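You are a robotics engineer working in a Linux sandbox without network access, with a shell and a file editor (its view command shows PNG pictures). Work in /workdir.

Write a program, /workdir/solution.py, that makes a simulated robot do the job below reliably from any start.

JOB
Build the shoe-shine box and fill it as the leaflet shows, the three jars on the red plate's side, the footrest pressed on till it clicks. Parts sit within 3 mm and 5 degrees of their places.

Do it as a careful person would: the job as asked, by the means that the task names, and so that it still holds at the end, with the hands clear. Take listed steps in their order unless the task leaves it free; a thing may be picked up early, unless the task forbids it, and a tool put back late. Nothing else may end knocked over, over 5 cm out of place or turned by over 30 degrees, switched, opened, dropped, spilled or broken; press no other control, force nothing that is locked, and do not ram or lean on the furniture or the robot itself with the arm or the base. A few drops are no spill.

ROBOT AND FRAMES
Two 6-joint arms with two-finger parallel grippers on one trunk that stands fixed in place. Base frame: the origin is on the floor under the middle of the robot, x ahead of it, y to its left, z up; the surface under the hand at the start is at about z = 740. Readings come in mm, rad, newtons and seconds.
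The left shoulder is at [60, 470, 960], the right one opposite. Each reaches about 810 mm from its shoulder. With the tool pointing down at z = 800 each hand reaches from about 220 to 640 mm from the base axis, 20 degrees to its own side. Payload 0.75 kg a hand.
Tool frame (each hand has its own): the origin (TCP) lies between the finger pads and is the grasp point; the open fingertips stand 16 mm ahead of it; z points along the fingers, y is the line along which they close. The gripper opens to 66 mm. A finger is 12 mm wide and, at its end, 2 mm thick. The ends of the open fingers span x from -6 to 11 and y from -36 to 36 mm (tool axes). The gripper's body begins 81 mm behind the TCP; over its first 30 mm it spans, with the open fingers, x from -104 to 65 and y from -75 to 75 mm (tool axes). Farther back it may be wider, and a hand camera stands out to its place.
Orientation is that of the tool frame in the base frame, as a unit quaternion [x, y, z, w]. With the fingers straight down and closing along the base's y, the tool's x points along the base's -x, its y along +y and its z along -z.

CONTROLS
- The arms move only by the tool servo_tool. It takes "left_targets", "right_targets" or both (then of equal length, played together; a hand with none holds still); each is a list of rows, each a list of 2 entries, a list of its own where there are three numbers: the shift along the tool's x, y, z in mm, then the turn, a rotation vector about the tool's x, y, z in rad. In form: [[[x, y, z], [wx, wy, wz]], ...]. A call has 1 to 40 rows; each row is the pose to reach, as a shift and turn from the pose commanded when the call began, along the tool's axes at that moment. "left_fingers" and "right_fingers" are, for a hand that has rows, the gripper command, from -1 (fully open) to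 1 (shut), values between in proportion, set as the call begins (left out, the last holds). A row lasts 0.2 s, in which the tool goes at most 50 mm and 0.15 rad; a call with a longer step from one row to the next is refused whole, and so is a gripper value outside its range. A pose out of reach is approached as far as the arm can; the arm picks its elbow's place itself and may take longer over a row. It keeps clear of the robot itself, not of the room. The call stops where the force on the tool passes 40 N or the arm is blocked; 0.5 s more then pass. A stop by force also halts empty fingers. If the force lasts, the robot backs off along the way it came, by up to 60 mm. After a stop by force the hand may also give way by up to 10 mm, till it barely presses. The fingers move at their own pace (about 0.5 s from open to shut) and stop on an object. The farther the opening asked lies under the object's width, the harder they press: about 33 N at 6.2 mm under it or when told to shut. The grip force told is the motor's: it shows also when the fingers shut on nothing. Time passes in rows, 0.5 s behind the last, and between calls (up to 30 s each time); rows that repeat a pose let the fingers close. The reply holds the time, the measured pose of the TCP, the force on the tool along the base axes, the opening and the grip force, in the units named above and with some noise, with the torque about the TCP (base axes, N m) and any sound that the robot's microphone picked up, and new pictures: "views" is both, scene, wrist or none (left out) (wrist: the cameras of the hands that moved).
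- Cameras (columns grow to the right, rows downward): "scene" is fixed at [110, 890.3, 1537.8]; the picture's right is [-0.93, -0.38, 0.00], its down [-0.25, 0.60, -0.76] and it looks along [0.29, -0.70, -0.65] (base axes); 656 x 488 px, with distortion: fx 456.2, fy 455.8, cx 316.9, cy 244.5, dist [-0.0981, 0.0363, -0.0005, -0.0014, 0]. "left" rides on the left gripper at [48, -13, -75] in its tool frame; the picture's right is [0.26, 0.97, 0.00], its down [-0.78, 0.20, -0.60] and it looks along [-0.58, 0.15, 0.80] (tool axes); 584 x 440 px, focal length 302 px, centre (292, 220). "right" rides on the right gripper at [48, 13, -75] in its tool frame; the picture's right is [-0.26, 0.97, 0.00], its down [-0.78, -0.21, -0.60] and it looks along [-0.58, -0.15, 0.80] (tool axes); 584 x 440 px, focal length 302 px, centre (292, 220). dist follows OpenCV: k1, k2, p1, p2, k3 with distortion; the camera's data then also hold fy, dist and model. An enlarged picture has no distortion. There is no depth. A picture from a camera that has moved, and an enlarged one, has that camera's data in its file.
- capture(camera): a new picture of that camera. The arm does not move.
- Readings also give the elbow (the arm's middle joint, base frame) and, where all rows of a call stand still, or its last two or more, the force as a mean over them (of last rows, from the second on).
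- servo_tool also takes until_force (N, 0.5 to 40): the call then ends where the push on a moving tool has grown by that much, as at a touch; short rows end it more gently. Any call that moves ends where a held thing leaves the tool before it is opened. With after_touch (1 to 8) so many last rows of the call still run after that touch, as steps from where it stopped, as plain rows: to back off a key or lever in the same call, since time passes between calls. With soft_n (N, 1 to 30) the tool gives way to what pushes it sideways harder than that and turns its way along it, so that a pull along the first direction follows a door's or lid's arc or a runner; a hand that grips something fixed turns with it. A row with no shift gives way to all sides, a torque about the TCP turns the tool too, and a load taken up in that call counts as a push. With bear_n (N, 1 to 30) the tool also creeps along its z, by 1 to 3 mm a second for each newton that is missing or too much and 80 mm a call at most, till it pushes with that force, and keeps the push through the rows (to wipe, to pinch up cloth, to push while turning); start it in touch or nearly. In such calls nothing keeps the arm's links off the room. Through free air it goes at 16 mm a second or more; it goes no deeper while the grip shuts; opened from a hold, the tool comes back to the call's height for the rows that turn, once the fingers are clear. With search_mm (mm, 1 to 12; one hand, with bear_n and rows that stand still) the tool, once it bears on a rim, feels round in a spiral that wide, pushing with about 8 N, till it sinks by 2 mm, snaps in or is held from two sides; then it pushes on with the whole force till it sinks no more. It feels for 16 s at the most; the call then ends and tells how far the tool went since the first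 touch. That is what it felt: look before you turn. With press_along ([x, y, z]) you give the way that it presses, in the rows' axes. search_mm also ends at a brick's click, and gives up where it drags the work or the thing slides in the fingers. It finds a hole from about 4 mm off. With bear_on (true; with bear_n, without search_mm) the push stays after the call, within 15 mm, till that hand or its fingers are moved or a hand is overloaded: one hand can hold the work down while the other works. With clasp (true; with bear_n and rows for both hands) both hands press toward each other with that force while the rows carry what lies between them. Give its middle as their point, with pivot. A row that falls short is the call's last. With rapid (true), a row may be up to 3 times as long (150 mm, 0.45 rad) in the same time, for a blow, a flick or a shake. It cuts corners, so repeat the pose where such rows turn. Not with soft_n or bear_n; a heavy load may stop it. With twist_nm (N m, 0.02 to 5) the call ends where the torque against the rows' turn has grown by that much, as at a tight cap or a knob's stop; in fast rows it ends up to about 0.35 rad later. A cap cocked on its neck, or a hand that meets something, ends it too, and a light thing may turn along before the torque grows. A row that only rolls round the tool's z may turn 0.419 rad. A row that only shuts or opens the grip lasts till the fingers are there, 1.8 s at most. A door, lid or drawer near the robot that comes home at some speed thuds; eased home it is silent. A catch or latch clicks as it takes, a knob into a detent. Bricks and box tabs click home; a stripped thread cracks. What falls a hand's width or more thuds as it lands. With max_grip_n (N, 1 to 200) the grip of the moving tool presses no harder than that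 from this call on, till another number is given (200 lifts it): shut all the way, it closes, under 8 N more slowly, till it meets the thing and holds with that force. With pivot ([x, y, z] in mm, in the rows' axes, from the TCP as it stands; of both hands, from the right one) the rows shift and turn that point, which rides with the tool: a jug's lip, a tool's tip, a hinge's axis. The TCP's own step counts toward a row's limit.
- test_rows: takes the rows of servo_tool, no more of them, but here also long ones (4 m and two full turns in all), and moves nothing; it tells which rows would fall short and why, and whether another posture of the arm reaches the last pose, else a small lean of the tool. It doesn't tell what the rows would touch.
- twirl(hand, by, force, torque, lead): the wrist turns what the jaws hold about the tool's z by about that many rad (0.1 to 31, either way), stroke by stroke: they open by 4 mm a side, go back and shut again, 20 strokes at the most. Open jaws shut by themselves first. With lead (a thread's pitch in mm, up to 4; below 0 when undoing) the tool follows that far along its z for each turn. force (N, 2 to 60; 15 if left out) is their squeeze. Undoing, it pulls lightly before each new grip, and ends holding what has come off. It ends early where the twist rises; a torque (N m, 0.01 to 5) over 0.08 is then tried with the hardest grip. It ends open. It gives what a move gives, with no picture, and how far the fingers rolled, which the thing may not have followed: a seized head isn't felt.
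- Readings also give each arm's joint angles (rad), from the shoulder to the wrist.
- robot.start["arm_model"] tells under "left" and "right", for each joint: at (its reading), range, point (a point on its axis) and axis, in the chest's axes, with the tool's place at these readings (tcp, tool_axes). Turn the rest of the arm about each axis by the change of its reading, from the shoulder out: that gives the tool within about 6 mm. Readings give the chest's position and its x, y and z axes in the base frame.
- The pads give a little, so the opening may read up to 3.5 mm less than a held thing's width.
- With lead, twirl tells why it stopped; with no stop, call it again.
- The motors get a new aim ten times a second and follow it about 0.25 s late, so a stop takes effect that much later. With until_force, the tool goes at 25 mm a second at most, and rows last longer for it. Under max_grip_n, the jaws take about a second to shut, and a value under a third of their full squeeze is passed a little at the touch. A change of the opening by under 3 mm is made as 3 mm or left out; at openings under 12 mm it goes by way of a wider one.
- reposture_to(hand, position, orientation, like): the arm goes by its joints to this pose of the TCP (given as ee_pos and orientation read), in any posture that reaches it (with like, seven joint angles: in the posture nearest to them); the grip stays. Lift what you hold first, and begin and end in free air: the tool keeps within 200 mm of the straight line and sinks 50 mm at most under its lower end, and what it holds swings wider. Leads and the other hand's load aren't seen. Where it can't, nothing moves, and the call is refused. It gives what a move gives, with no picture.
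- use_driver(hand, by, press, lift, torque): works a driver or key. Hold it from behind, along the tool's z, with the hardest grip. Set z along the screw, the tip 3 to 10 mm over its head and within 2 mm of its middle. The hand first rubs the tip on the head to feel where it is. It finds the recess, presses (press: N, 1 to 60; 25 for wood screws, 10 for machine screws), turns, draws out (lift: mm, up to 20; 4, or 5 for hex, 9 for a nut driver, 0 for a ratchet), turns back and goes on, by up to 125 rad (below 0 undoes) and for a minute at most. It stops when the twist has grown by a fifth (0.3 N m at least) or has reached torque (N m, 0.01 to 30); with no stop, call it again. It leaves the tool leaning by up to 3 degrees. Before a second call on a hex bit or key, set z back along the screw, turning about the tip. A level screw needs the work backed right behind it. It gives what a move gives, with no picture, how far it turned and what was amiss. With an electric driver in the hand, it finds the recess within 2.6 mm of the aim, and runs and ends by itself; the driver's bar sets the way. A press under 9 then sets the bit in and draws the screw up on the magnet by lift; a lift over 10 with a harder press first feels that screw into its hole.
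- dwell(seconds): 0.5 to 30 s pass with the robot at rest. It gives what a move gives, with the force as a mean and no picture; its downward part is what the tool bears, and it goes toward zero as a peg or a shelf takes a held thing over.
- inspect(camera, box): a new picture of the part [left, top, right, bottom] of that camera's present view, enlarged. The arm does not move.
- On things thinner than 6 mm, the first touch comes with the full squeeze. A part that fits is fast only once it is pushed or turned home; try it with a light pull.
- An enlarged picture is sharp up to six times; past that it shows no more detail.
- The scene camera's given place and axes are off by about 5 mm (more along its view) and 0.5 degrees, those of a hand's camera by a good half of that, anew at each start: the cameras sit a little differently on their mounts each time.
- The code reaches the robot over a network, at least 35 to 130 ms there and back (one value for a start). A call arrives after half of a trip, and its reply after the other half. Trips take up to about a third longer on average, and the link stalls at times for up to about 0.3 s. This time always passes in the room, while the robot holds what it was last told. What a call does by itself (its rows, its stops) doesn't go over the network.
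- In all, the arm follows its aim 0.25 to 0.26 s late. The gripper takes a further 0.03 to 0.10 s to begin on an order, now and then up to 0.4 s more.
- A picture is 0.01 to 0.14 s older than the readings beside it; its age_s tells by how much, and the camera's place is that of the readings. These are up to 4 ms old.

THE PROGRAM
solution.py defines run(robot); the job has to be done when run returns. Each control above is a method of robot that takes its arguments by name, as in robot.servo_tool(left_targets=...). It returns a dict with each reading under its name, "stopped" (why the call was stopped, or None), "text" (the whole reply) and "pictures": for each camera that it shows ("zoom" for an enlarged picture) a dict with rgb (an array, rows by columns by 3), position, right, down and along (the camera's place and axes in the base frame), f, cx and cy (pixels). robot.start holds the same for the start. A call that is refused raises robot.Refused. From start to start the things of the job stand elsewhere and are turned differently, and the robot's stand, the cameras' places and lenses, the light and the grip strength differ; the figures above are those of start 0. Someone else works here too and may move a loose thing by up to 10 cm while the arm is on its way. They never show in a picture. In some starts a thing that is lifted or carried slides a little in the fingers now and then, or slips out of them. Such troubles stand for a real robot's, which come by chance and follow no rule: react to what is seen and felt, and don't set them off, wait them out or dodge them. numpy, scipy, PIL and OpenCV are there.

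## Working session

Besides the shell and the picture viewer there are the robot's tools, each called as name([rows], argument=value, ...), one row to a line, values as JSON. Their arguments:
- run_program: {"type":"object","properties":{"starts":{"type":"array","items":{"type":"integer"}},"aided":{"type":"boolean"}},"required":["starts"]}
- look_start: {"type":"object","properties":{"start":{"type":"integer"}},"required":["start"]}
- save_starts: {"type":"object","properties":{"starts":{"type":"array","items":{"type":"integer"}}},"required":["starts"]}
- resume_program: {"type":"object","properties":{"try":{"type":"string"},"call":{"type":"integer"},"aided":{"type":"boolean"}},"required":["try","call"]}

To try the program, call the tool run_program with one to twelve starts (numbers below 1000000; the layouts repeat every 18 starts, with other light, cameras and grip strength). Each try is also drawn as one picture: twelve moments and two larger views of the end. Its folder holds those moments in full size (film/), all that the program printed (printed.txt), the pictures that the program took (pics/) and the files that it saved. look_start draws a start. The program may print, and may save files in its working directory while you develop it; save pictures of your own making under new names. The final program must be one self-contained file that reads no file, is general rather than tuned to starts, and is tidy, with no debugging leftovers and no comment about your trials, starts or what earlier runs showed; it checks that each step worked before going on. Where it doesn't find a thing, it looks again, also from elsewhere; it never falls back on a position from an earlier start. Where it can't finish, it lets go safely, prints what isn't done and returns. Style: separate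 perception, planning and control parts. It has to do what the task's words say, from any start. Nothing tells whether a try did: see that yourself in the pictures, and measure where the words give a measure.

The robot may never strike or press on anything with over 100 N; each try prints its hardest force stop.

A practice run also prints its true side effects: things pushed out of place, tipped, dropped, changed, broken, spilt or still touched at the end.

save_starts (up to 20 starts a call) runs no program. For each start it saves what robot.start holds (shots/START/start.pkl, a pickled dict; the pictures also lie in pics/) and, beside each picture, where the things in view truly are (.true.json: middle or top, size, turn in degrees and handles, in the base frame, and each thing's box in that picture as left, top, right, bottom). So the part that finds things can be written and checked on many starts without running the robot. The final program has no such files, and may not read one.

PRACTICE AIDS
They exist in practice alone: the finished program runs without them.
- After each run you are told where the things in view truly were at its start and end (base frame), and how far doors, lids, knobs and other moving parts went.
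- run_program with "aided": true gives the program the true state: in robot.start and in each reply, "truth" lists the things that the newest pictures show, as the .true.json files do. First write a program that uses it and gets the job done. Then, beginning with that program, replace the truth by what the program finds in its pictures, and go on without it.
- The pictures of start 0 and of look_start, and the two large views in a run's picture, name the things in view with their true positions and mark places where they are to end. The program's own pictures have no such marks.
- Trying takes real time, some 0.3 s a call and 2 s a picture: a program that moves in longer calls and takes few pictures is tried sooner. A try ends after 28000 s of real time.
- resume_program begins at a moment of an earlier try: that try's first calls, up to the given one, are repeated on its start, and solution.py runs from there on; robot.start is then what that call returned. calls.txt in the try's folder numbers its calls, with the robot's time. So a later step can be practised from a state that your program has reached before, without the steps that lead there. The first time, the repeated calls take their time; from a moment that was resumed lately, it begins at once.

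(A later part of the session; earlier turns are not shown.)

```bash
cd /workdir && cat src/d_*.py src/e_*.py
```

```text
# ======================================================================================
# Perception: what is known, and how well
# ======================================================================================

class Belief:
    """A Kalman filter over the small errors of all frames: arms, cameras and things."""

    def __init__(self):
        self.P = np.zeros((0, 0))
        self.slots = {}

    def add(self, frame, deviations):
        """Begins anew with a frame, whose errors have these standard deviations."""
        if frame not in self.slots:
            self.slots[frame] = slice(len(self.P), len(self.P) + len(deviations))
            self.P = np.pad(self.P, (0, len(deviations)))
        self.fade(frame, 0.0, deviations)

    def begin(self, frame, covariance):
        self.add(frame, np.zeros(6))
        self.P[self.slots[frame], self.slots[frame]] = covariance

    def remove(self, frame):
        gone = self.slots.pop(frame)
        self.P = np.delete(np.delete(self.P, gone, 0), gone, 1)
        size = gone.stop - gone.start
        self.slots = {f: s if s.start < gone.start else slice(s.start - size, s.stop - size)
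                      for f, s in self.slots.items()}

    def save(self):
        return self.P.copy(), {frame: dict(vars(frame)) for frame in self.slots}

    def restore(self, saved):
        self.P = saved[0].copy()
        for frame, state in saved[1].items():
            vars(frame).update(state)

    def fade(self, frame, kept, deviations):
        """Keeps a share of a frame's errors and adds fresh ones."""
        slot = self.slots[frame]
        scale = np.ones(len(self.P))
        scale[slot] = kept
        self.P *= np.outer(scale, scale)
        self.P[slot, slot] += np.diag(np.square(deviations))

    def loosen(self, frame, covariance):
        """Allows for an unknown small move of a frame."""
        self.P[self.slots[frame], self.slots[frame]] += covariance

    def jacobian(self, frame, reference=None):
        """How the errors move `frame` against `reference`, in the frame's own axes."""
        J = np.zeros((6, len(self.P)))
        chain, other = frame.chain(), reference.chain() if reference else []
        for link in chain + other:
            if link in self.slots and (link in chain) != (link in other):
                J[:, self.slots[link]] = link.motions() * (1 if link in chain else -1)
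        return adjoint(inverse(frame.world())) @ J

    def doubt(self, frame, reference=None):
        J = self.jacobian(frame, reference)
        return J @ self.P @ J.T

    def attach(self, frame, parent):
        J = self.jacobian(frame, parent)
        change = np.eye(len(self.P))
        change[self.slots[frame]] = J
        self.P = change @ self.P @ change.T
        frame.attach(parent)

    def turn(self, frame, change):
        """Gives a frame other axes, without moving what is known of its errors."""
        slot = self.slots[frame]
        self.P[slot] = adjoint(inverse(change)) @ self.P[slot]
        self.P[:, slot] = self.P[:, slot] @ adjoint(inverse(change)).T
        frame.T = frame.T @ change

    def update(self, frame, reference, measured, information, pull=0.0):
        """Takes in a measurement of `frame` in `reference`, given by its information matrix and
        its gradient `pull` at the pose `measured`."""
        made = np.zeros(len(self.P))
        for _ in range(2):
            J = self.jacobian(frame, reference)
            gain = self.P @ J.T @ np.linalg.inv(np.eye(6) + information @ J @ self.P @ J.T)
            lack = untwist(inverse(frame.world()) @ reference.world() @ measured)
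            step = gain @ (information @ (lack + J @ made) + pull) - made
            for link, slot in self.slots.items():
                link.correct(step[slot])
            made += step
        self.P -= gain @ information @ J @ self.P
        self.P = (self.P + self.P.T) / 2


# ======================================================================================
# Perception: pictures, colours and edges
# ======================================================================================

def ramp(x, zero, one):
    return np.clip((x - zero) / (one - zero), 0, 1)


def colour_share(colour, tint):
    """How well tints (log RGB, less the table's) go with a named colour, from 0 to 1."""
    red, yellow, light = tint[..., 0] - tint[..., 1], tint[..., 1] - tint[..., 2], tint.max(-1)
    if colour == "tan":
        return ramp(yellow, 0.08, 0.16) * ramp(red, 0.0, 0.06) * ramp(yellow - 1.2 * red, -0.04, 0.04)
    if colour == "walnut":
        return (ramp(red, 0.04, 0.12) * ramp(red, 0.48, 0.40) * ramp(yellow, -0.08, 0.0)
                * ramp(yellow - 1.2 * red, 0.04, -0.04))
    if colour == "brown":
        return ramp(red, 0.35, 0.43) * ramp(red, 0.8, 0.68) * ramp(yellow, 0.06, 0.16)
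    if colour == "red":
        return ramp(red, 0.5, 0.75) * ramp(yellow, 0.4, 0.25)
    if colour == "green":
        return ramp(red, -0.08, -0.2) * ramp(yellow, -0.12, -0.02)
    if colour == "blue":
        return ramp(red, -0.15, -0.3) * ramp(yellow, -0.2, -0.35)
    if colour == "black":
        return ramp(light, -0.35, -0.7) * ramp(np.abs(red), 0.28, 0.18) * ramp(yellow - red / 3, 0.14, 0.04)
    return ramp(np.hypot(red, yellow), 0.2, 0.12) * ramp(light, -0.15, 0.35)


def table_tint(pictures):
    """The log RGB of the commonest light grey in these pictures."""
    tints = np.vstack([np.log(p.smooth[::4, ::4].reshape(-1, 3) + 8) for p in pictures])
    tints = tints[tints[:, 1] > np.log(70)]
    hues, centre = np.diff(tints, axis=1), vec(0.12, -0.04)
    for radius in (0.16, 0.1, 0.07, 0.05, 0.05):
        near = norm(hues - centre, 1) < radius
        if near.any():
            centre = np.median(hues[near], axis=0)
    return np.median(tints[norm(hues - centre, 1).argsort()[:len(hues) // 6]], axis=0).astype(np.float32)


class Camera(Frame):
    def __init__(self, T, parent):
        super().__init__(T, parent)
        self.grey = np.log(np.float32([118, 133, 128]))


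class View:
    """A camera with its lens, and the robot's own parts that may screen things from it."""

    def __init__(self, camera, screens, focal=FOCAL, centre=PICTURE_SIZE / 2, size=PICTURE_SIZE):
        self.camera, self.screens = camera, screens
        self.focal, self.centre, self.size = focal, centre - 0.5, size

    def project(self, points):
        """Pixels and depths of points in the base frame."""
        local = apply(inverse(self.camera.world()), points)
        depth = np.maximum(local[..., 2], 1e-3)
        return local[..., :2] / depth[..., None] * self.focal + self.centre, depth

    def holds(self, pixels, border=4):
        return ((pixels > border) & (pixels < self.size - 1 - border)).all(-1)

    def touches(self, body):
        """Whether some of a body may lie in the view."""
        middle = apply(inverse(self.camera.world()) @ body.world(), body.shape.middle)
        slopes = np.r_[-self.centre, self.size - self.centre] / self.focal
        beyond = (np.tile(middle[:2], 2) - slopes * middle[2]) * (-1, -1, 1, 1) / np.hypot(1, slopes)
        return beyond.max() < body.shape.radius

    def frame(self, points):
        """The part of the view to enlarge for some points, or None if the whole does as well."""
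        pixels, depth = self.project(points)
        pixels = pixels[self.holds(pixels) & (depth > 15)]
        if not len(pixels):
            return None
        share = max(0.25, ((np.ptp(pixels, axis=0) + 50 * self.focal / depth.mean()) / self.size).max())
        half = share * self.size / 2
        middle = np.clip((pixels.min(0) + pixels.max(0)) / 2, half, self.size - half)
        return np.r_[middle - half, middle + half].round().astype(int).tolist() if share < 0.75 else None

    def shows(self, points, blockers, but=None):
        """Which of the points are in sight."""
        pixels, depth = self.project(points)
        seen = self.holds(pixels) & (depth > 15)
        seen[seen] = ~hidden(points[seen], self.camera.world()[:3, 3],
                             [b for b in blockers + self.screens if b is not but])
        return seen


class Picture(View):
    def __init__(self, data, camera, screens):
        self.smooth = cv2.GaussianBlur(np.asarray(data["rgb"], np.float32), (0, 0), 0.7)
        self.grain = 0.3 + 2.0 * float(np.median(np.abs(np.diff(self.smooth[::3], axis=1))))
        super().__init__(camera, screens, data["f"], vec(data["cx"], data["cy"]), vec(*self.smooth.shape[1::-1]))
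        self.relight(camera.grey)

    def keep(self, belief):
        """Cuts the picture loose from the moving camera, so that it can be used later on."""
        still = Camera(np.eye(4), self.camera)
        belief.add(still, np.zeros(6))
        belief.attach(still, None)
        self.camera = still
        self.screens = [Body(b.kind, inverse(still.world()) @ b.world(), still) for b in self.screens]

    def beside(self, bodies):
        """1 where the picture shows none of the bodies, else 0."""
        pixels = np.stack(np.meshgrid(*(np.arange(1.5, n, 4) for n in self.size)), -1)
        rays = np.dstack([(pixels - self.centre) / self.focal, np.ones(pixels.shape[:2])])
        T = self.camera.world()
        covered = hidden(apply(T, 1000 * rays.reshape(-1, 3)), T[:3, 3], bodies, 0.1)
        free = cv2.erode(np.uint8(~covered).reshape(rays.shape[:2]), np.ones((3, 3), np.uint8))
        return cv2.resize(free, self.smooth.shape[1::-1], interpolation=cv2.INTER_NEAREST)

    def unscreened(self):
        return self.beside(self.screens)

    def sample(self, pixels):
        pixels = pixels.astype(np.float32)
        return cv2.remap(self.smooth, pixels[..., 0], pixels[..., 1], cv2.INTER_CUBIC,
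                         borderMode=cv2.BORDER_REPLICATE).clip(0, None)

    def relight(self, grey):
        """Takes the table's usual tint in this camera, and allows for this picture's exposure."""
        tints = np.log(self.smooth[::4, ::4].reshape(-1, 3) + 8) - grey
        table = tints[(norm(np.diff(tints), 1) < 0.06) & (np.abs(tints[:, 1]) < 0.45), 1]
        self.grey = grey + np.float32(np.median(table) if len(table) > 0.1 * len(tints) else 0)

    def tint(self, rgb):
        return np.log(rgb + 8) - self.grey


def hidden(points, eye, blockers, depth=1.5):
    """Which points have one of the blockers between them and the eye."""
    result = np.zeros(len(points), bool)
    rays = points - eye
    for body in blockers:
        T = body.world()
        middle = apply(T, body.shape.middle) - eye
        along = np.clip(rays @ middle / (rays * rays).sum(1), 0, 1)
        near = np.flatnonzero(~result & (norm(along[:, None] * rays - middle, 1) < body.shape.radius))
        if len(near):
            back = inverse(T)
            result[near] = body.shape.crossing(apply(back, points[near]), apply(back, eye)) > depth
    return result


class Edges:
    """Samples along the edges of a body that a picture should show, and how they would shift
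    in it with a move of the body's `carrier`."""

    def __init__(self, picture, body, blockers, carrier):
        self.picture, self.colour = picture, body.kind.colour
        T, camera = body.world(), picture.camera.world()
        eye = apply(inverse(T), camera[:3, 3])
        points, tangents, outward, edge = body.shape.contour(eye)
        pixels, depth = picture.project(apply(T, points))
        along = (picture.project(apply(T, points + 0.1 * tangents))[0] - pixels) * 10
        length = norm(along, 1)
        length *= picture.holds(pixels) & (depth > 15) & (length > 0.25 * picture.focal / depth)
        density = 1.2 / np.sqrt(np.bincount(edge, length)[edge] + 10)
        k = np.flatnonzero(np.diff(np.floor(np.cumsum(length * density) + 0.5), prepend=0))
        k = k[body.shape.crossing(points[k] + 0.05 * outward[k], eye) < 0.3]
        if body.kind.round:
            k = k[body.shape.crossing(points[k] + 0.3 * outward[k], 2 * points[k] - eye) < 0.3]
        k = k[picture.shows(apply(T, points[k]), blockers, body)]

        self.points, self.pixels, self.edge, self.scale = points[k], pixels[k], edge[k], picture.focal / depth[k]
        self.along = unit(along[k])
        across = self.along[:, ::-1] * (-1, 1)
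        ray = (self.pixels - picture.centre) / picture.focal
        slope = np.c_[across, -(across * ray).sum(1)] * self.scale[:, None] @ camera[:3, :3].T @ T[:3, :3]
        sign = np.where((slope * outward[k]).sum(1, keepdims=True) < 0, -1, 1)
        self.across = sign * across
        self.J = sign * np.c_[slope, np.cross(self.points, slope)] @ adjoint(inverse(T) @ carrier.world())
        self.bias = 0.2 ** 2 + ((body.kind.roughness + 0.13 * (carrier is not body)) * self.scale) ** 2

    def __len__(self):
        return len(self.edge)

    def promise(self):
        """The information about the body's pose that these edges would give."""
        weight = 1 / (np.bincount(self.edge)[self.edge] * self.bias + 0.5 ** 2)
        return self.J.T @ (self.J * weight[:, None])

    def crowded(self):
        """Which samples have another edge so close beside them that the two blur into one."""
        apart = self.pixels[:, None] - self.pixels
        return ((np.abs((apart * self.across).sum(2)) < 2.5) & (np.abs((apart * self.along).sum(2)) < 10)
                & (np.abs(self.across @ self.across.T) > 0.95) & (self.edge[:, None] != self.edge)).any(1)

    def steps(self, reach, shifts=0.0):
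        """Offsets across each sample, every half pixel, and how clear a step of colour lies there."""
        pad = 6
        offsets = np.arange(-2 * reach - pad - 1, 2 * reach + pad + 2) / 2
        line = self.pixels[:, None] + np.add.outer(shifts, offsets)[..., None] * self.across[:, None]
        rgb = sum(self.picture.sample(line + t * self.along[:, None]) for t in (-1.5, 0, 1.5)) / 3
        slope = norm(rgb[:, 2:] - rgb[:, :-2], 2)
        before, peak, after = (slope[:, pad + k:slope.shape[1] - pad + k] for k in (-1, 0, 1))
        rise = peak - 0.6 * np.minimum(slope[:, :-2 * pad], slope[:, 2 * pad:])
        inside = rgb[:, pad - 3:-pad - 5]
        faint = self.picture.grain + 0.012 * inside.mean(2)
        clear = ramp(rise / faint, 0.7, 2.5) * (0.7 + 0.3 * ramp(rise / faint, 2.5, 10))
        clear *= (peak > before) & (peak >= after)
        clear *= 0.3 + 0.7 * np.sqrt(colour_share(self.colour, self.picture.tint(inside)))
        return offsets[pad + 1:-pad - 1] + 0.25 * (before - after) / np.minimum(before - 2 * peak + after, -1e-6), clear

    def nearest(self, reach, shifts):
        """The offset of the likeliest step near each shifted sample, and its weight."""
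        offsets, clear = self.steps(reach, shifts)
        best = (clear * np.exp(-0.5 * (offsets / (0.5 * reach)) ** 2)).argmax(1)
        rows = np.arange(len(self))
        return offsets[rows, best].clip(-reach, reach), clear[rows, best]


def consensus(J, clear, reach, rng):
    """The unit-normal errors x at which most samples, shifted by J x pixels, meet a step."""
    x = rng.normal(size=(1500, J.shape[1])) * 1.2
    x[0] = 0
    rows = np.arange(len(J)) * (clear.shape[1] + 2)
    worth = min(1.0, 60 / len(J))
    shape = np.linalg.inv(np.linalg.cholesky(J.T @ J / len(J) + np.eye(J.shape[1]) * reach ** 2 / 200))
    for width in np.geomspace(max(reach / 7, 1.0), 0.7, 5):
        radius = int(4 * width)
        padded = np.pad(clear, ((0, 0), (radius, radius)))
        score = np.max([padded[:, k:k + clear.shape[1]] * np.exp(-0.5 * ((k - radius) / (2 * width)) ** 2)
                        for k in range(2 * radius + 1)], axis=0)
        score = np.pad(score, ((0, 0), (1, 1))).ravel().astype(np.float32)
        columns = (2 * (x @ J.T + reach) + 1.5).clip(0, clear.shape[1] + 1).astype(int)
        order = np.argsort(0.5 * (x * x).sum(1) - worth * score[rows + columns].sum(1))
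        best = x[order[:40]]
        x = np.repeat(best, 20, axis=0) + rng.normal(size=(800, J.shape[1])) @ shape * (0.5 * width)
        x[:40] = best
    return best[0]


class Match:
    """The pose at which the edges of a body, and of what rides on it, fit a picture best."""

    def __init__(self, body, picture, doubt, things, start=None):
        self.body, self.picture, self.things = body, picture, things
        self.start = self.T = body.world() if start is None else start
        self.information, self.pull = np.zeros((6, 6)), np.zeros(6)
        self.support, self.count, self.strain = 0.0, 0, 0.0
        values, vectors = np.linalg.eigh(doubt)
        self.root = vectors * np.sqrt(values.clip(1e-12, None))
        self.x, self.edges, self.traced = np.zeros(6), [], None
        for reach in self._search():
            self._refine(reach)

    def _trace(self):
        """Finds the edges anew if the body has moved much; gives how far it has moved since."""
        if self.traced is not None:
            moved = untwist(inverse(self.traced) @ self.T)
            if norm(moved[:3]) + norm(moved[3:]) * self.body.shape.radius < 1.5:
                return moved
        kept, self.traced = self.body.T, self.T
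        self.body.put(self.T)
        members = [self.body] + [b for b in self.things if b.parent is self.body]
        found = [Edges(self.picture, b, self.things, self.body) for b in members if self.picture.touches(b)]
        self.body.T = kept
        self.edges = [edges for edges in found if len(edges)]
        self.count = sum(map(len, self.edges))
        return np.zeros(6)

    def _gather(self, what):
        return np.concatenate([what(edges) for edges in self.edges])

    def _move(self, x):
        self.x, self.strain = x, float(norm(x))
        self.T = self.start @ twist(self.root @ x)

    def _search(self):
        self._trace()
        if self.count < 6:
            return ()
        J = self._gather(lambda edges: edges.J) @ self.root
        reach = int(min(3 * np.percentile(norm(J, 1), 90) + 2, 70))
        if reach <= 3:
            return 3, 2
        some = slice(None, None, 1 + self.count // 220)
        clear = self._gather(lambda edges: edges.steps(reach)[1])
        self._move(consensus(J[some], clear[some], reach, np.random.default_rng(0)))
        return (5, 3, 2) if reach > 12 else (3, 2)

    def _refine(self, reach):
        moved = self._trace()
        if not self.count:
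            return
        J, scale = self._gather(lambda edges: edges.J), self._gather(lambda edges: edges.scale)
        reach = int(reach * max(1, np.median(scale) / 3))
        offsets, clear = self._gather(lambda edges: np.c_[edges.nearest(reach, edges.J @ moved)]).T
        noise = self._gather(lambda edges: 0.35 + 0.6 * edges.crowded)
        labels = np.concatenate([edges.edge + 10000 * n for n, edges in enumerate(self.edges)])
        member = (labels == np.unique(labels)[:, None]).astype(float)
        bias = member @ self._gather(lambda edges: edges.bias) / member.sum(1)
        A, step = np.c_[J, offsets], np.zeros(6)
        for width in np.geomspace(reach, 1.0, 4):
            misfit = (offsets - J @ self.root @ step) / np.maximum(width, 2 * np.sqrt(bias @ member))
            weight = clear / (1 + misfit ** 2) ** 2 / noise ** 2
            sums = (member * weight) @ A
            normal = A.T @ (A * weight[:, None]) - sums.T @ (sums / (member @ weight + 1 / bias)[:, None])
            step = np.linalg.solve(self.root.T @ normal[:6, :6] @ self.root + np.eye(6),
                                   self.root.T @ normal[:6, 6] - self.x)
        self.fits = clear * np.exp(-0.5 * misfit ** 2)
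        self.support = float(self.fits.mean())
        self.information = normal[:6, :6]
        self.pull = normal[:6, 6] - self.information @ self.root @ step
        self._move(self.x + step)
```

```bash
cd /workdir && cat src/f_*.py src/g_*.py
```

```text
# ======================================================================================
# Perception: finding things
# ======================================================================================

TABLE_AREA = (vec(230, -640), vec(860, 700))


def resting(kind, turn, height):
    """The pose of a thing that is turned so and rests at that height, centred on the origin."""
    corners = np.vstack(kind.shape.corners) @ turn.T
    middle = turn @ kind.shape.middle
    return pose(turn, (-middle[0], -middle[1], height - corners[:, 2].min()))


def righted(body):
    """The pose of a round thing that was let go on its rim and has come to stand."""
    T = body.world()
    return upright(*(T[:3, 3] - UP * body.shape.high[0] * np.sin(tilt_of(T))), yaw_of(T))


def level_doubt(T, across, up, tilt, yaw):
    """The covariance, in its own axes, of a thing that may be off so much in the room's axes."""
    root = np.kron(np.eye(2), T[:3, :3].T) * spread(across, across, up, tilt, tilt, yaw)
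    return root @ root.T


class Chart:
    """How strongly a colour shows, taking many pictures together, in the space over the table."""

    CELL = 3.0

    def __init__(self, colour, pictures, known, area):
        self.pictures, self.low = pictures, area[0]
        self.size = tuple(((area[1] - area[0]) / self.CELL).astype(int))
        explained = [body for body in known if body.kind.colour == colour]
        self.shares = [np.uint8(255 * colour_share(colour, p.tint(p.smooth))) * p.unscreened * p.beside(explained)
                       for p in pictures]

    def layer(self, z):
        total, weights = np.zeros((2, *self.size[::-1]), np.float32)
        plane = np.array([[self.CELL, 0, self.low[0]], [0, self.CELL, self.low[1]], [0, 0, z], [0, 0, 1]])
        for p, share in zip(self.pictures, self.shares):
            H = np.c_[np.eye(3, 2) * p.focal, np.r_[p.centre, 1]] @ inverse(p.camera.world())[:3] @ plane
            depth = H[2, 0] * np.arange(self.size[0]) + H[2, 1] * np.arange(self.size[1])[:, None] + H[2, 2]
            weight = np.float32((depth > 30) * (250 / np.maximum(depth, 200)) ** 3)
            for sums, image in ((total, share), (weights, p.unscreened)):
                sums += weight * cv2.warpPerspective(image, H, self.size, flags=cv2.WARP_INVERSE_MAP)
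        return total / 255 / (weights + 0.03)

    def _stencils(self, kind, rest):
        """For some heights, the chart's layer and a stencil: positive in the thing, negative round it."""
        half = int((kind.shape.radius + 14) / self.CELL)
        x, y = np.meshgrid(*[np.arange(-half, half + 1) * self.CELL] * 2)
        stencils = []
        for z in np.quantile(apply(rest, kind.shape.spots)[:, 2], (0.25, 0.6, 0.93)):
            points = apply(inverse(rest), np.c_[x.ravel(), y.ravel(), np.full(x.size, z)])
            distance = kind.shape.distance(points).reshape(x.shape)
            inside, outside = distance < 1, (distance > 4) & (distance < 14)
            stencils.append((self.layer(z), np.float32(inside / (inside.sum() + 1) - 0.7 * outside / outside.sum())))
        return half, stencils

    def peaks(self, kind, rest):
        """The poses, turned and shifted from `rest`, at which the colours suggest such a thing."""
        half, stencils = self._stencils(kind, rest)
        period = 2 * np.pi / (max(len(kind.same), len(kind.alike)) if rest[2, 2] > 0.9 else 1)
        best, yaws = np.zeros((2, *self.size[::-1]), np.float32)
        for yaw in np.linspace(0, period, int(period * kind.shape.radius / 9) + 1, endpoint=False):
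            turn = cv2.getRotationMatrix2D((half, half), -yaw / RAD, 1)
            score = sum(cv2.filter2D(layer, -1, cv2.warpAffine(s, turn, s.shape), borderType=cv2.BORDER_CONSTANT)
                        for layer, s in stencils) / len(stencils)
            yaws[score > best] = yaw
            best = np.maximum(best, score)
        rows, columns = np.nonzero((best == cv2.dilate(best, np.ones((9, 9), np.uint8))) & (best > 0.1))
        order = np.argsort(-best[rows, columns])[:60]
        return [upright(*(self.low + self.CELL * vec(c, r)), 0, yaws[r, c]) @ rest
                for r, c in zip(rows[order], columns[order])]


def in_sight(body, picture, blockers):
    """The pixels of those of a body's spots that the picture shows, and their share of all."""
    points = apply(body.world(), body.shape.spots)
    seen = picture.shows(points, blockers, body)
    return picture.project(points[seen])[0], seen.mean()


def best_pictures(body, pictures, blockers, count):
    """The pictures that show most of a body, and largest."""
    worth = [in_sight(body, p, blockers)[1] ** 1.5 * p.focal / max(p.project(body.world()[:3, 3])[1], 150)
             for p in pictures]
    return [pictures[k] for k in np.argsort(worth)[::-1][:count] if worth[k] > 0.1]


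def colour_fill(body, picture, blockers):
    """The share of a body, as far as it is in sight, that shows its colour."""
    pixels, share = in_sight(body, picture, blockers)
    return float(colour_share(body.kind.colour, picture.tint(picture.sample(pixels[None]))).mean()) if share else 0.0


def overlap(a, b):
    """The share of the body a that lies inside the body b."""
    return float((b.shape.distance(apply(inverse(b.world()) @ a.world(), a.shape.spots)) < 1).mean())


class Guess:
    """A thing that may be there, fitted to the pictures that show it best."""

    def __init__(self, belief, kind, T, doubt, pictures, blockers):
        self.body = body = Body(kind, T)
        self.pictures = best_pictures(body, pictures, blockers, 4)
        fit = fill = count = 0
        for picture in self.pictures:
            through = adjoint(inverse(body.T) @ picture.camera.world())
            both = doubt + through @ belief.doubt(picture.camera) @ through.T + 1e-9 * np.eye(6)
            match = Match(body, picture, both, blockers)
            fit += match.support * match.count - 0.5 * match.strain ** 2
            fill += match.count * colour_fill(Body(kind, match.T), picture, blockers)
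            count += match.count
            if match.support > 0.4:
                body.T = body.T @ twist(doubt @ np.linalg.solve(both, untwist(inverse(body.T) @ match.T)))
                doubt = doubt - doubt @ np.linalg.solve(np.eye(6) + match.information @ both, match.information) @ doubt
        self.support, self.fill = fit / (count + 10), fill / (count + 1)
        self.score = self.support * (0.5 + 0.5 * self.fill)


class Scene:
    """The things on the table, as far as they are known."""

    def __init__(self, belief):
        self.belief, self.floor = belief, Body(FLOOR)
        self.things, self.footprints = [self.floor], np.zeros((0, 2))
        belief.add(self.floor, np.zeros(6))

    def all(self, kind):
        return [body for body in self.things if body.kind is kind]

    def on_table(self, points):
        """Which points lie among the places where things have stood, and so over the table."""
        edges = ConvexHull(np.r_[self.footprints, apply(self.floor.T, FLOOR.shape.spots)[:, :2]]).equations
        return (points[..., :2] @ edges[:, :2].T + edges[:, 2]).max(-1) < 8

    def see(self, body, picture, least=0.45, slack=None):
        """Fits a body to a picture and, if it fits well, takes that in. Gives the match, or None.

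        `slack` is the covariance of a move that the body may have made unnoticed. Such a move is
        believed only if clearly more of the body's edges fit after it.
        """
        doubt = self.belief.doubt(body, picture.camera)
        match, moved = Match(body, picture, doubt, self.things), False
        if slack is not None and match.count >= 20 and (match.support < 0.62 or match.strain > 3.5):
            other = Match(body, picture, doubt + slack, self.things)
            worth = [m.support * match.count - 0.3 * m.strain ** 2 for m in (match, other)]
            moved = other.count >= 20 and worth[1] > worth[0] + 4 + 0.06 * match.count
            match = other if moved else match
        if match.support < least or match.count < 12 or match.strain > 6:
            return None
        if moved:
            self.belief.loosen(body, slack)
        measured = inverse(picture.camera.world()) @ match.T
        self.belief.update(body, picture.camera, measured, match.information, match.pull)
        return match

    def check_turn(self, body, picture):
        """Turns a body to the one of its look-alike turns that fits best; tells whether it stayed."""
        doubt = self.belief.doubt(body, picture.camera) + leeway(0.5, 0.5, 0.5, 0.5, 0.5, 0.5)
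        turns = pose(rot_z(body.kind.alike))
        matches = [Match(body, picture, doubt, self.things, body.world() @ turn) for turn in turns]
        best = np.argmax([m.support + 0.03 * (k == 0) for k, m in enumerate(matches)])
        self.belief.turn(body, turns[best])
        return best == 0

    def forget(self, body):
        self.things.remove(body)
        self.belief.remove(body)

    def take(self, guess, doubt):
        """Adds a guessed thing to the scene."""
        body = guess.body
        self.things.append(body)
        self.footprints = np.r_[self.footprints, apply(body.T, body.shape.spots)[:, :2]]
        self.belief.begin(body, doubt)
        for picture in guess.pictures:
            self.see(body, picture)
        return body

    def locate_floor(self, picture):
        """Puts the floor where a picture shows it best, turned about as it was."""
        others = [body for body in self.things if self.floor not in body.chain()]
        places = Chart(FLOOR.colour, [picture], others, TABLE_AREA).peaks(FLOOR, upright(0, 0, TABLE_Z + 20))[:4]
        doubt = leeway(12, 12, 0.1, 0.1, 0.1, 4)
        guesses = [Guess(self.belief, FLOOR, T, doubt, [picture], others) for T in places]
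        if guesses:
            T = max(guesses, key=lambda guess: guess.score).body.T
            self.floor.T = min(T @ pose(rot_z(HALVES)), key=lambda turned: norm(turned - self.floor.T))
            self.belief.begin(self.floor, doubt)

    def vacant(self, body):
        return all(max(overlap(body, other), overlap(other, body)) < 0.25 for other in self.things)

    def choose(self, kind, count, places, pictures, doubts, least=0.3):
        """Adds the `count` things of a kind that fit the pictures best, starting from `places`."""
        guesses = [Guess(self.belief, kind, T, level_doubt(T, *doubts), pictures, self.things)
                   for place in places for T in place @ pose(rot_z(kind.alike))]
        chosen = []
        for guess in sorted(guesses, key=lambda g: -g.score):
            if len(chosen) < count and guess.score > least and self.vacant(guess.body):
                chosen.append(self.take(guess, level_doubt(guess.body.T, *doubts)))
        return chosen

    def find(self, kind, count, pictures, rests, area=TABLE_AREA, least=0.3):
        """Looks for things of a kind wherever the chart's colours suggest one."""
        chart, places = Chart(kind.colour, pictures, self.things, area), []
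        for rest in rests:
            places += itertools.islice((T for T in chart.peaks(kind, rest) if self.vacant(Body(kind, T))), count + 3)
        if kind is POST:
            places += [T @ pose(rot_z(angle * RAD)) for T in places if tilt_of(T) < 0.1 for angle in (30, 60)]
        slack = 25.0 if kind is LEAFLET else 4 + kind.shape.radius / 25
        doubts = slack, 2.0 if kind is POST else 0.7, 0.1, slack / kind.shape.radius / RAD
        return self.choose(kind, count, places, pictures, doubts, least)

    def find_in_rack(self, kind, count, pictures):
        """Looks for boards in the rack's other slots, beside those that are known."""
        boards = [body.world() for body in self.things if body.kind in BOARDS and tilt_of(body.world()) < 0.2]
        places = []
        for T in [board @ shift(y=slot * RACK_PITCH) for board in boards for slot in (-2, -1, 1, 2)]:
            if all(norm(T[:3, 3] - other[:3, 3]) > RACK_PITCH / 2 for other in places + boards):
                places.append(T)
        return self.choose(kind, count, places, pictures, (2.0, 0.5, 0.5, 0.7))

    def missing(self, wanted):
        """How many of the wanted things (kind: number) are not known."""
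        return {kind: number - len(self.all(kind)) for kind, number in wanted.items() if len(self.all(kind)) < number}

    def find_missing(self, wanted, pictures, area=TABLE_AREA, fallen=False):
        """Looks for the missing things; `fallen` ones may lie any way up, also on the box's floor."""
        for least in (0.42, 0.3):
            for kind, number in self.missing(wanted).items():
                if kind in BOARDS:
                    number -= len(self.find_in_rack(kind, number, pictures))
                if number:
                    self.find(kind, number, pictures, rests_of(kind, fallen), area, least)

    def review(self, pictures):
        """Forgets the loose things that these pictures should show and do not."""
        for body in [body for body in self.things if body.parent is None and body.kind in NEEDED]:
            telling = [p for p in best_pictures(body, pictures, self.things, 3) if in_sight(body, p, self.things)[1] > 0.6]
            slack = level_doubt(body.T, 4, 0.3, 0.3, 4)
            if len(telling) > 1 and not any([self.see(body, picture, 0.35, slack) for picture in telling]):
                self.forget(body)


def rests_of(kind, fallen=False):
    """How a thing may stand or lie on the table."""
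    if not fallen:
        turns = [np.eye(3), rot_y(np.pi / 2)][:1 + (kind is POST)]
        return [resting(kind, turn, TABLE_Z + RACK_BASE * (kind in BOARDS)) for turn in turns]
    turns = [np.eye(3), rot_x(np.pi / 2)]
    return [resting(kind, turn, TABLE_Z + height) for turn in turns for height in (0, 20)]


# ======================================================================================
# Planning: where things belong, and how they can be held
# ======================================================================================

FITS = {POST: (None, 7.0, 12.0), LONG_PANEL: (POST, 114.0, WALL), SHORT_PANEL: (POST, 67.0, WALL),
        DIVIDER: (LONG_PANEL, 74.5, WALL), HANDLE: (SHORT_PANEL, 121.5, WALL), RAIL: (POST, POST_Y, 12.0),
        FOOTREST: (HANDLE, 28.0, 11.0)}


class Goal:
    """A place in the box, in the floor's frame.

    A part meets its mates at two mouths along its x, and goes into them by `rise` mm.
    """

    def __init__(self, kind, x, y, z, yaw=0):
        self.kind, self.T, self.body = kind, upright(x, y, z, yaw * RAD), None
        self.mate, self.span, self.rise = FITS.get(kind, (None, 20.0, WALL))
        self.ends = vec((-self.span, 0, kind.shape.low[2]), (self.span, 0, kind.shape.low[2]))
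        self.mouths = self.ends + self.rise * UP


def leaflet_steps():
    """The leaflet's steps in their order; within a step the order is free."""
    corners = ((-1, -1), (1, -1), (1, 1), (-1, 1))
    return [
        [Goal(POST, sx * POST_X, sy * POST_Y, 0, 90 * k) for k, (sx, sy) in enumerate(corners)],
        [Goal(LONG_PANEL, 0, s * POST_Y, 0, 90 + 90 * s) for s in (-1, 1)],
        [Goal(SHORT_PANEL, s * POST_X, 0, 0, 90 * s) for s in (-1, 1)],
        [Goal(DIVIDER, s * DIVIDER_X, 0, 0, 90) for s in (-1, 1)],
        [Goal(HANDLE, 0, 0, 0)],
        [Goal(RAIL, s * POST_X, 0, 46, 90) for s in (-1, 1)],
        [Goal(kind, s * ITEM_X, -ITEM_Y, 0) for s, kind in ((0, BROWN_JAR), (-1, BLACK_JAR), (1, WHITE_JAR))],
        [Goal(kind, s * ITEM_X, ITEM_Y, 0) for s, kind in ((0, BRUSH), (-1, BOTTLE), (1, CAN))],
        [Goal(FOOTREST, 0, 0, 124)],
    ]


class Box:
    """The box, as far as it is built."""

    def __init__(self, scene):
        self.scene, self.steps = scene, leaflet_steps()
        self.goals = [goal for step in self.steps for goal in step]

    def loose(self, kind):
        return [body for body in self.scene.all(kind) if all(goal.body is not body for goal in self.goals)]

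    def mates(self, goal):
        """The filled goals whose parts take a goal's two ends; none if that is the floor."""
        filled = [g for g in self.goals if g.kind is goal.mate and g.body is not None]
        return [min(filled, key=lambda g: g.kind.shape.distance(apply(inverse(g.T), [mouth])))
                for mouth in apply(goal.T, goal.mouths) if filled]

    def lean(self, goal):
        """How far each of a goal's mouths is from its place, in its axes, as the mates really stand."""
        off = np.zeros((2, 3))
        for k, mate in enumerate(self.mates(goal)):
            off[k] = apply(inverse(goal.T) @ mate.body.T @ inverse(mate.T) @ goal.T, goal.mouths[k]) - goal.mouths[k]
        return off

    def place(self, goal):
        return self.scene.floor.world() @ goal.T

    def misfit(self, goal, body):
        """How far each end of a body is from its place, in the goal's axes."""
        return apply(inverse(self.place(goal)) @ body.world(), goal.ends) - goal.ends

    def error(self, goal, body):
        """How far a body is from its place, in mm at its middle and in degrees."""
        T = inverse(self.place(goal)) @ body.world()
        angle = tilt_of(T) if goal.kind.round else norm(rot_log(T[:3, :3]))
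        return norm(apply(T, body.shape.middle) - body.shape.middle), angle / RAD

    def fill(self, goal, body):
        """Notes that a body sits at a goal, and so within the play that it has there."""
        play = 5.0 if goal.kind.round else 2.0 if goal.kind is RAIL else 0.35
        deviations = spread(play, play, 0.25, 0.5, 0.3, 90 if goal.kind.round else 57 * play / max(goal.span, 10))
        self.scene.belief.loosen(body, wobble(body, 0.7))
        self.scene.belief.update(body, self.scene.floor, goal.T, np.diag(deviations ** -2.0))
        goal.body = body


class Grasp:
    """A tool pose in a thing's frame, the thing's width there, and how unwelcome that hold is."""

    def __init__(self, T, width, cost=0.0):
        self.T, self.width, self.cost = T, width, cost
        self.opening = min(FULL_GAP, width + 13)


def pinches(point, closing, width, cost=0.0, ahead=0.0, count=24):
    """The grasps that close along an axis on a point, which lies `ahead` of the TCP."""
    y = unit(closing)
    z = unit(np.cross(y, np.cross(-UP, y))) if abs(y[2]) < 0.9 else vec(0, 1, 0)
    square_on = pose(np.c_[np.cross(y, z), y, z], point)
    return [Grasp(square_on @ pose(rot_y(pitch) @ rot_z(roll)) @ pose(p=-FINGER_TIP * ahead / 16), width, cost + ahead / 12)
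            for pitch in np.arange(count) * 2 * np.pi / count for roll in HALVES]


def board_pinches(places, thickness, z=33):
    grasps = []
    for x in places:
        grasps += pinches((x, 0, z), (0, 1, 0), thickness, (x / 55) ** 2, count=48 if abs(x) > 90 else 24)
        grasps += pinches((x, 0, WALL / 2), UP, WALL, 3 + (x / 55) ** 2, 17 - thickness / 2)
    return grasps


def round_pinches(*levels):
    return [grasp for z, width, cost, ahead in levels
            for grasp in pinches((0, 0, z), (0, 1, 0), width, cost, ahead, 48 if ahead > 12 else 24)]


def all_pinches(kind):
    if kind is POST:
        by_pin = [grasp for closing in rot_z(np.arange(8) * np.pi / 8)[:, 0]
                  for grasp in pinches((0, 0, 54), closing, 9, 2.5, 12.5) if grasp.T[2, 2] < -0.3]
        holds = (24, 0, 0), (36, 0.3, 0), (12, 1, 0), (23, 0.5, 8), (39, 0.5, 12)
        return by_pin + [grasp for closing in np.eye(3)[:2] for z, cost, ahead in holds
                         for grasp in pinches((0, 0, z), closing, 28, cost, ahead)]
    if kind is LONG_PANEL:
        return board_pinches((0, -22, 22, -58, 58, -75, 75, -92, 92, -106, 106), 10)
    if kind is SHORT_PANEL:
        return board_pinches((-18, 18, -33, 33, -48, 48), 10)
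    if kind is DIVIDER:
        return board_pinches((20, 36, 52), 6)
    if kind is HANDLE:
        return [grasp for x, z, cost in ((0, 120, 0), (22, 118, 0.2), (45, 114, 0.7), (62, 105, 1.3), (62, 60, 2), (0, 30, 2))
                for grasp in pinches((x, 0, z), (0, 1, 0), 10, cost)] + board_pinches((105,), 10)
    if kind is RAIL:
        return [grasp for x in (0, 25, 50) for ahead in (13, 14.5)
                for grasp in pinches((x, 0, 6), (0, 1, 0), 28, (x / 55) ** 2, ahead)]
    if kind is FOOTREST:
        return [grasp for x, width, cost in ((-18, 39, 0), (-60, 44, 2), (50, 56, 2)) for ahead in (0, 8)
                for grasp in pinches((x, 0, 16), (0, 1, 0), width, cost, ahead)]
    if kind is BOTTLE:
        return round_pinches((93, 24.6, 0, 0), (96, 24.6, 0, 13), (55, 44, 0.5, 0), (30, 44, 1, 0))
    if kind is CAN:
        return round_pinches((85, 43.4, 0, 0), (92, 43.4, 0, 13), (60, 43.4, 0.3, 0), (35, 43.4, 1, 0))
    if kind is BRUSH:
        return round_pinches((68, 30, 0, 6), (68, 30, 0, 13), (71, 29, 1.5, 16), (42, 18, 1, 6), (24, 45, 2, 8))
    return round_pinches((45, 46, 0, 0), (54, 47, 0.3, 0), (55, 47, 0, 13), (22, 46, 1, 0))


@functools.cache
def grasps_of(kind):
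    """The grasps of a kind that leave room for the hand; its `same` turns give the others."""
    grasps = all_pinches(kind)
    poses, space = np.array([g.T for g in grasps]), Space([Body(kind)], ())
    opened, shut = (space.hand(poses, np.array([getattr(g, size) for g in grasps])) for size in ("opening", "width"))
    return list(itertools.compress(grasps, (opened > 1.5) & (shut > -1.4)))
```

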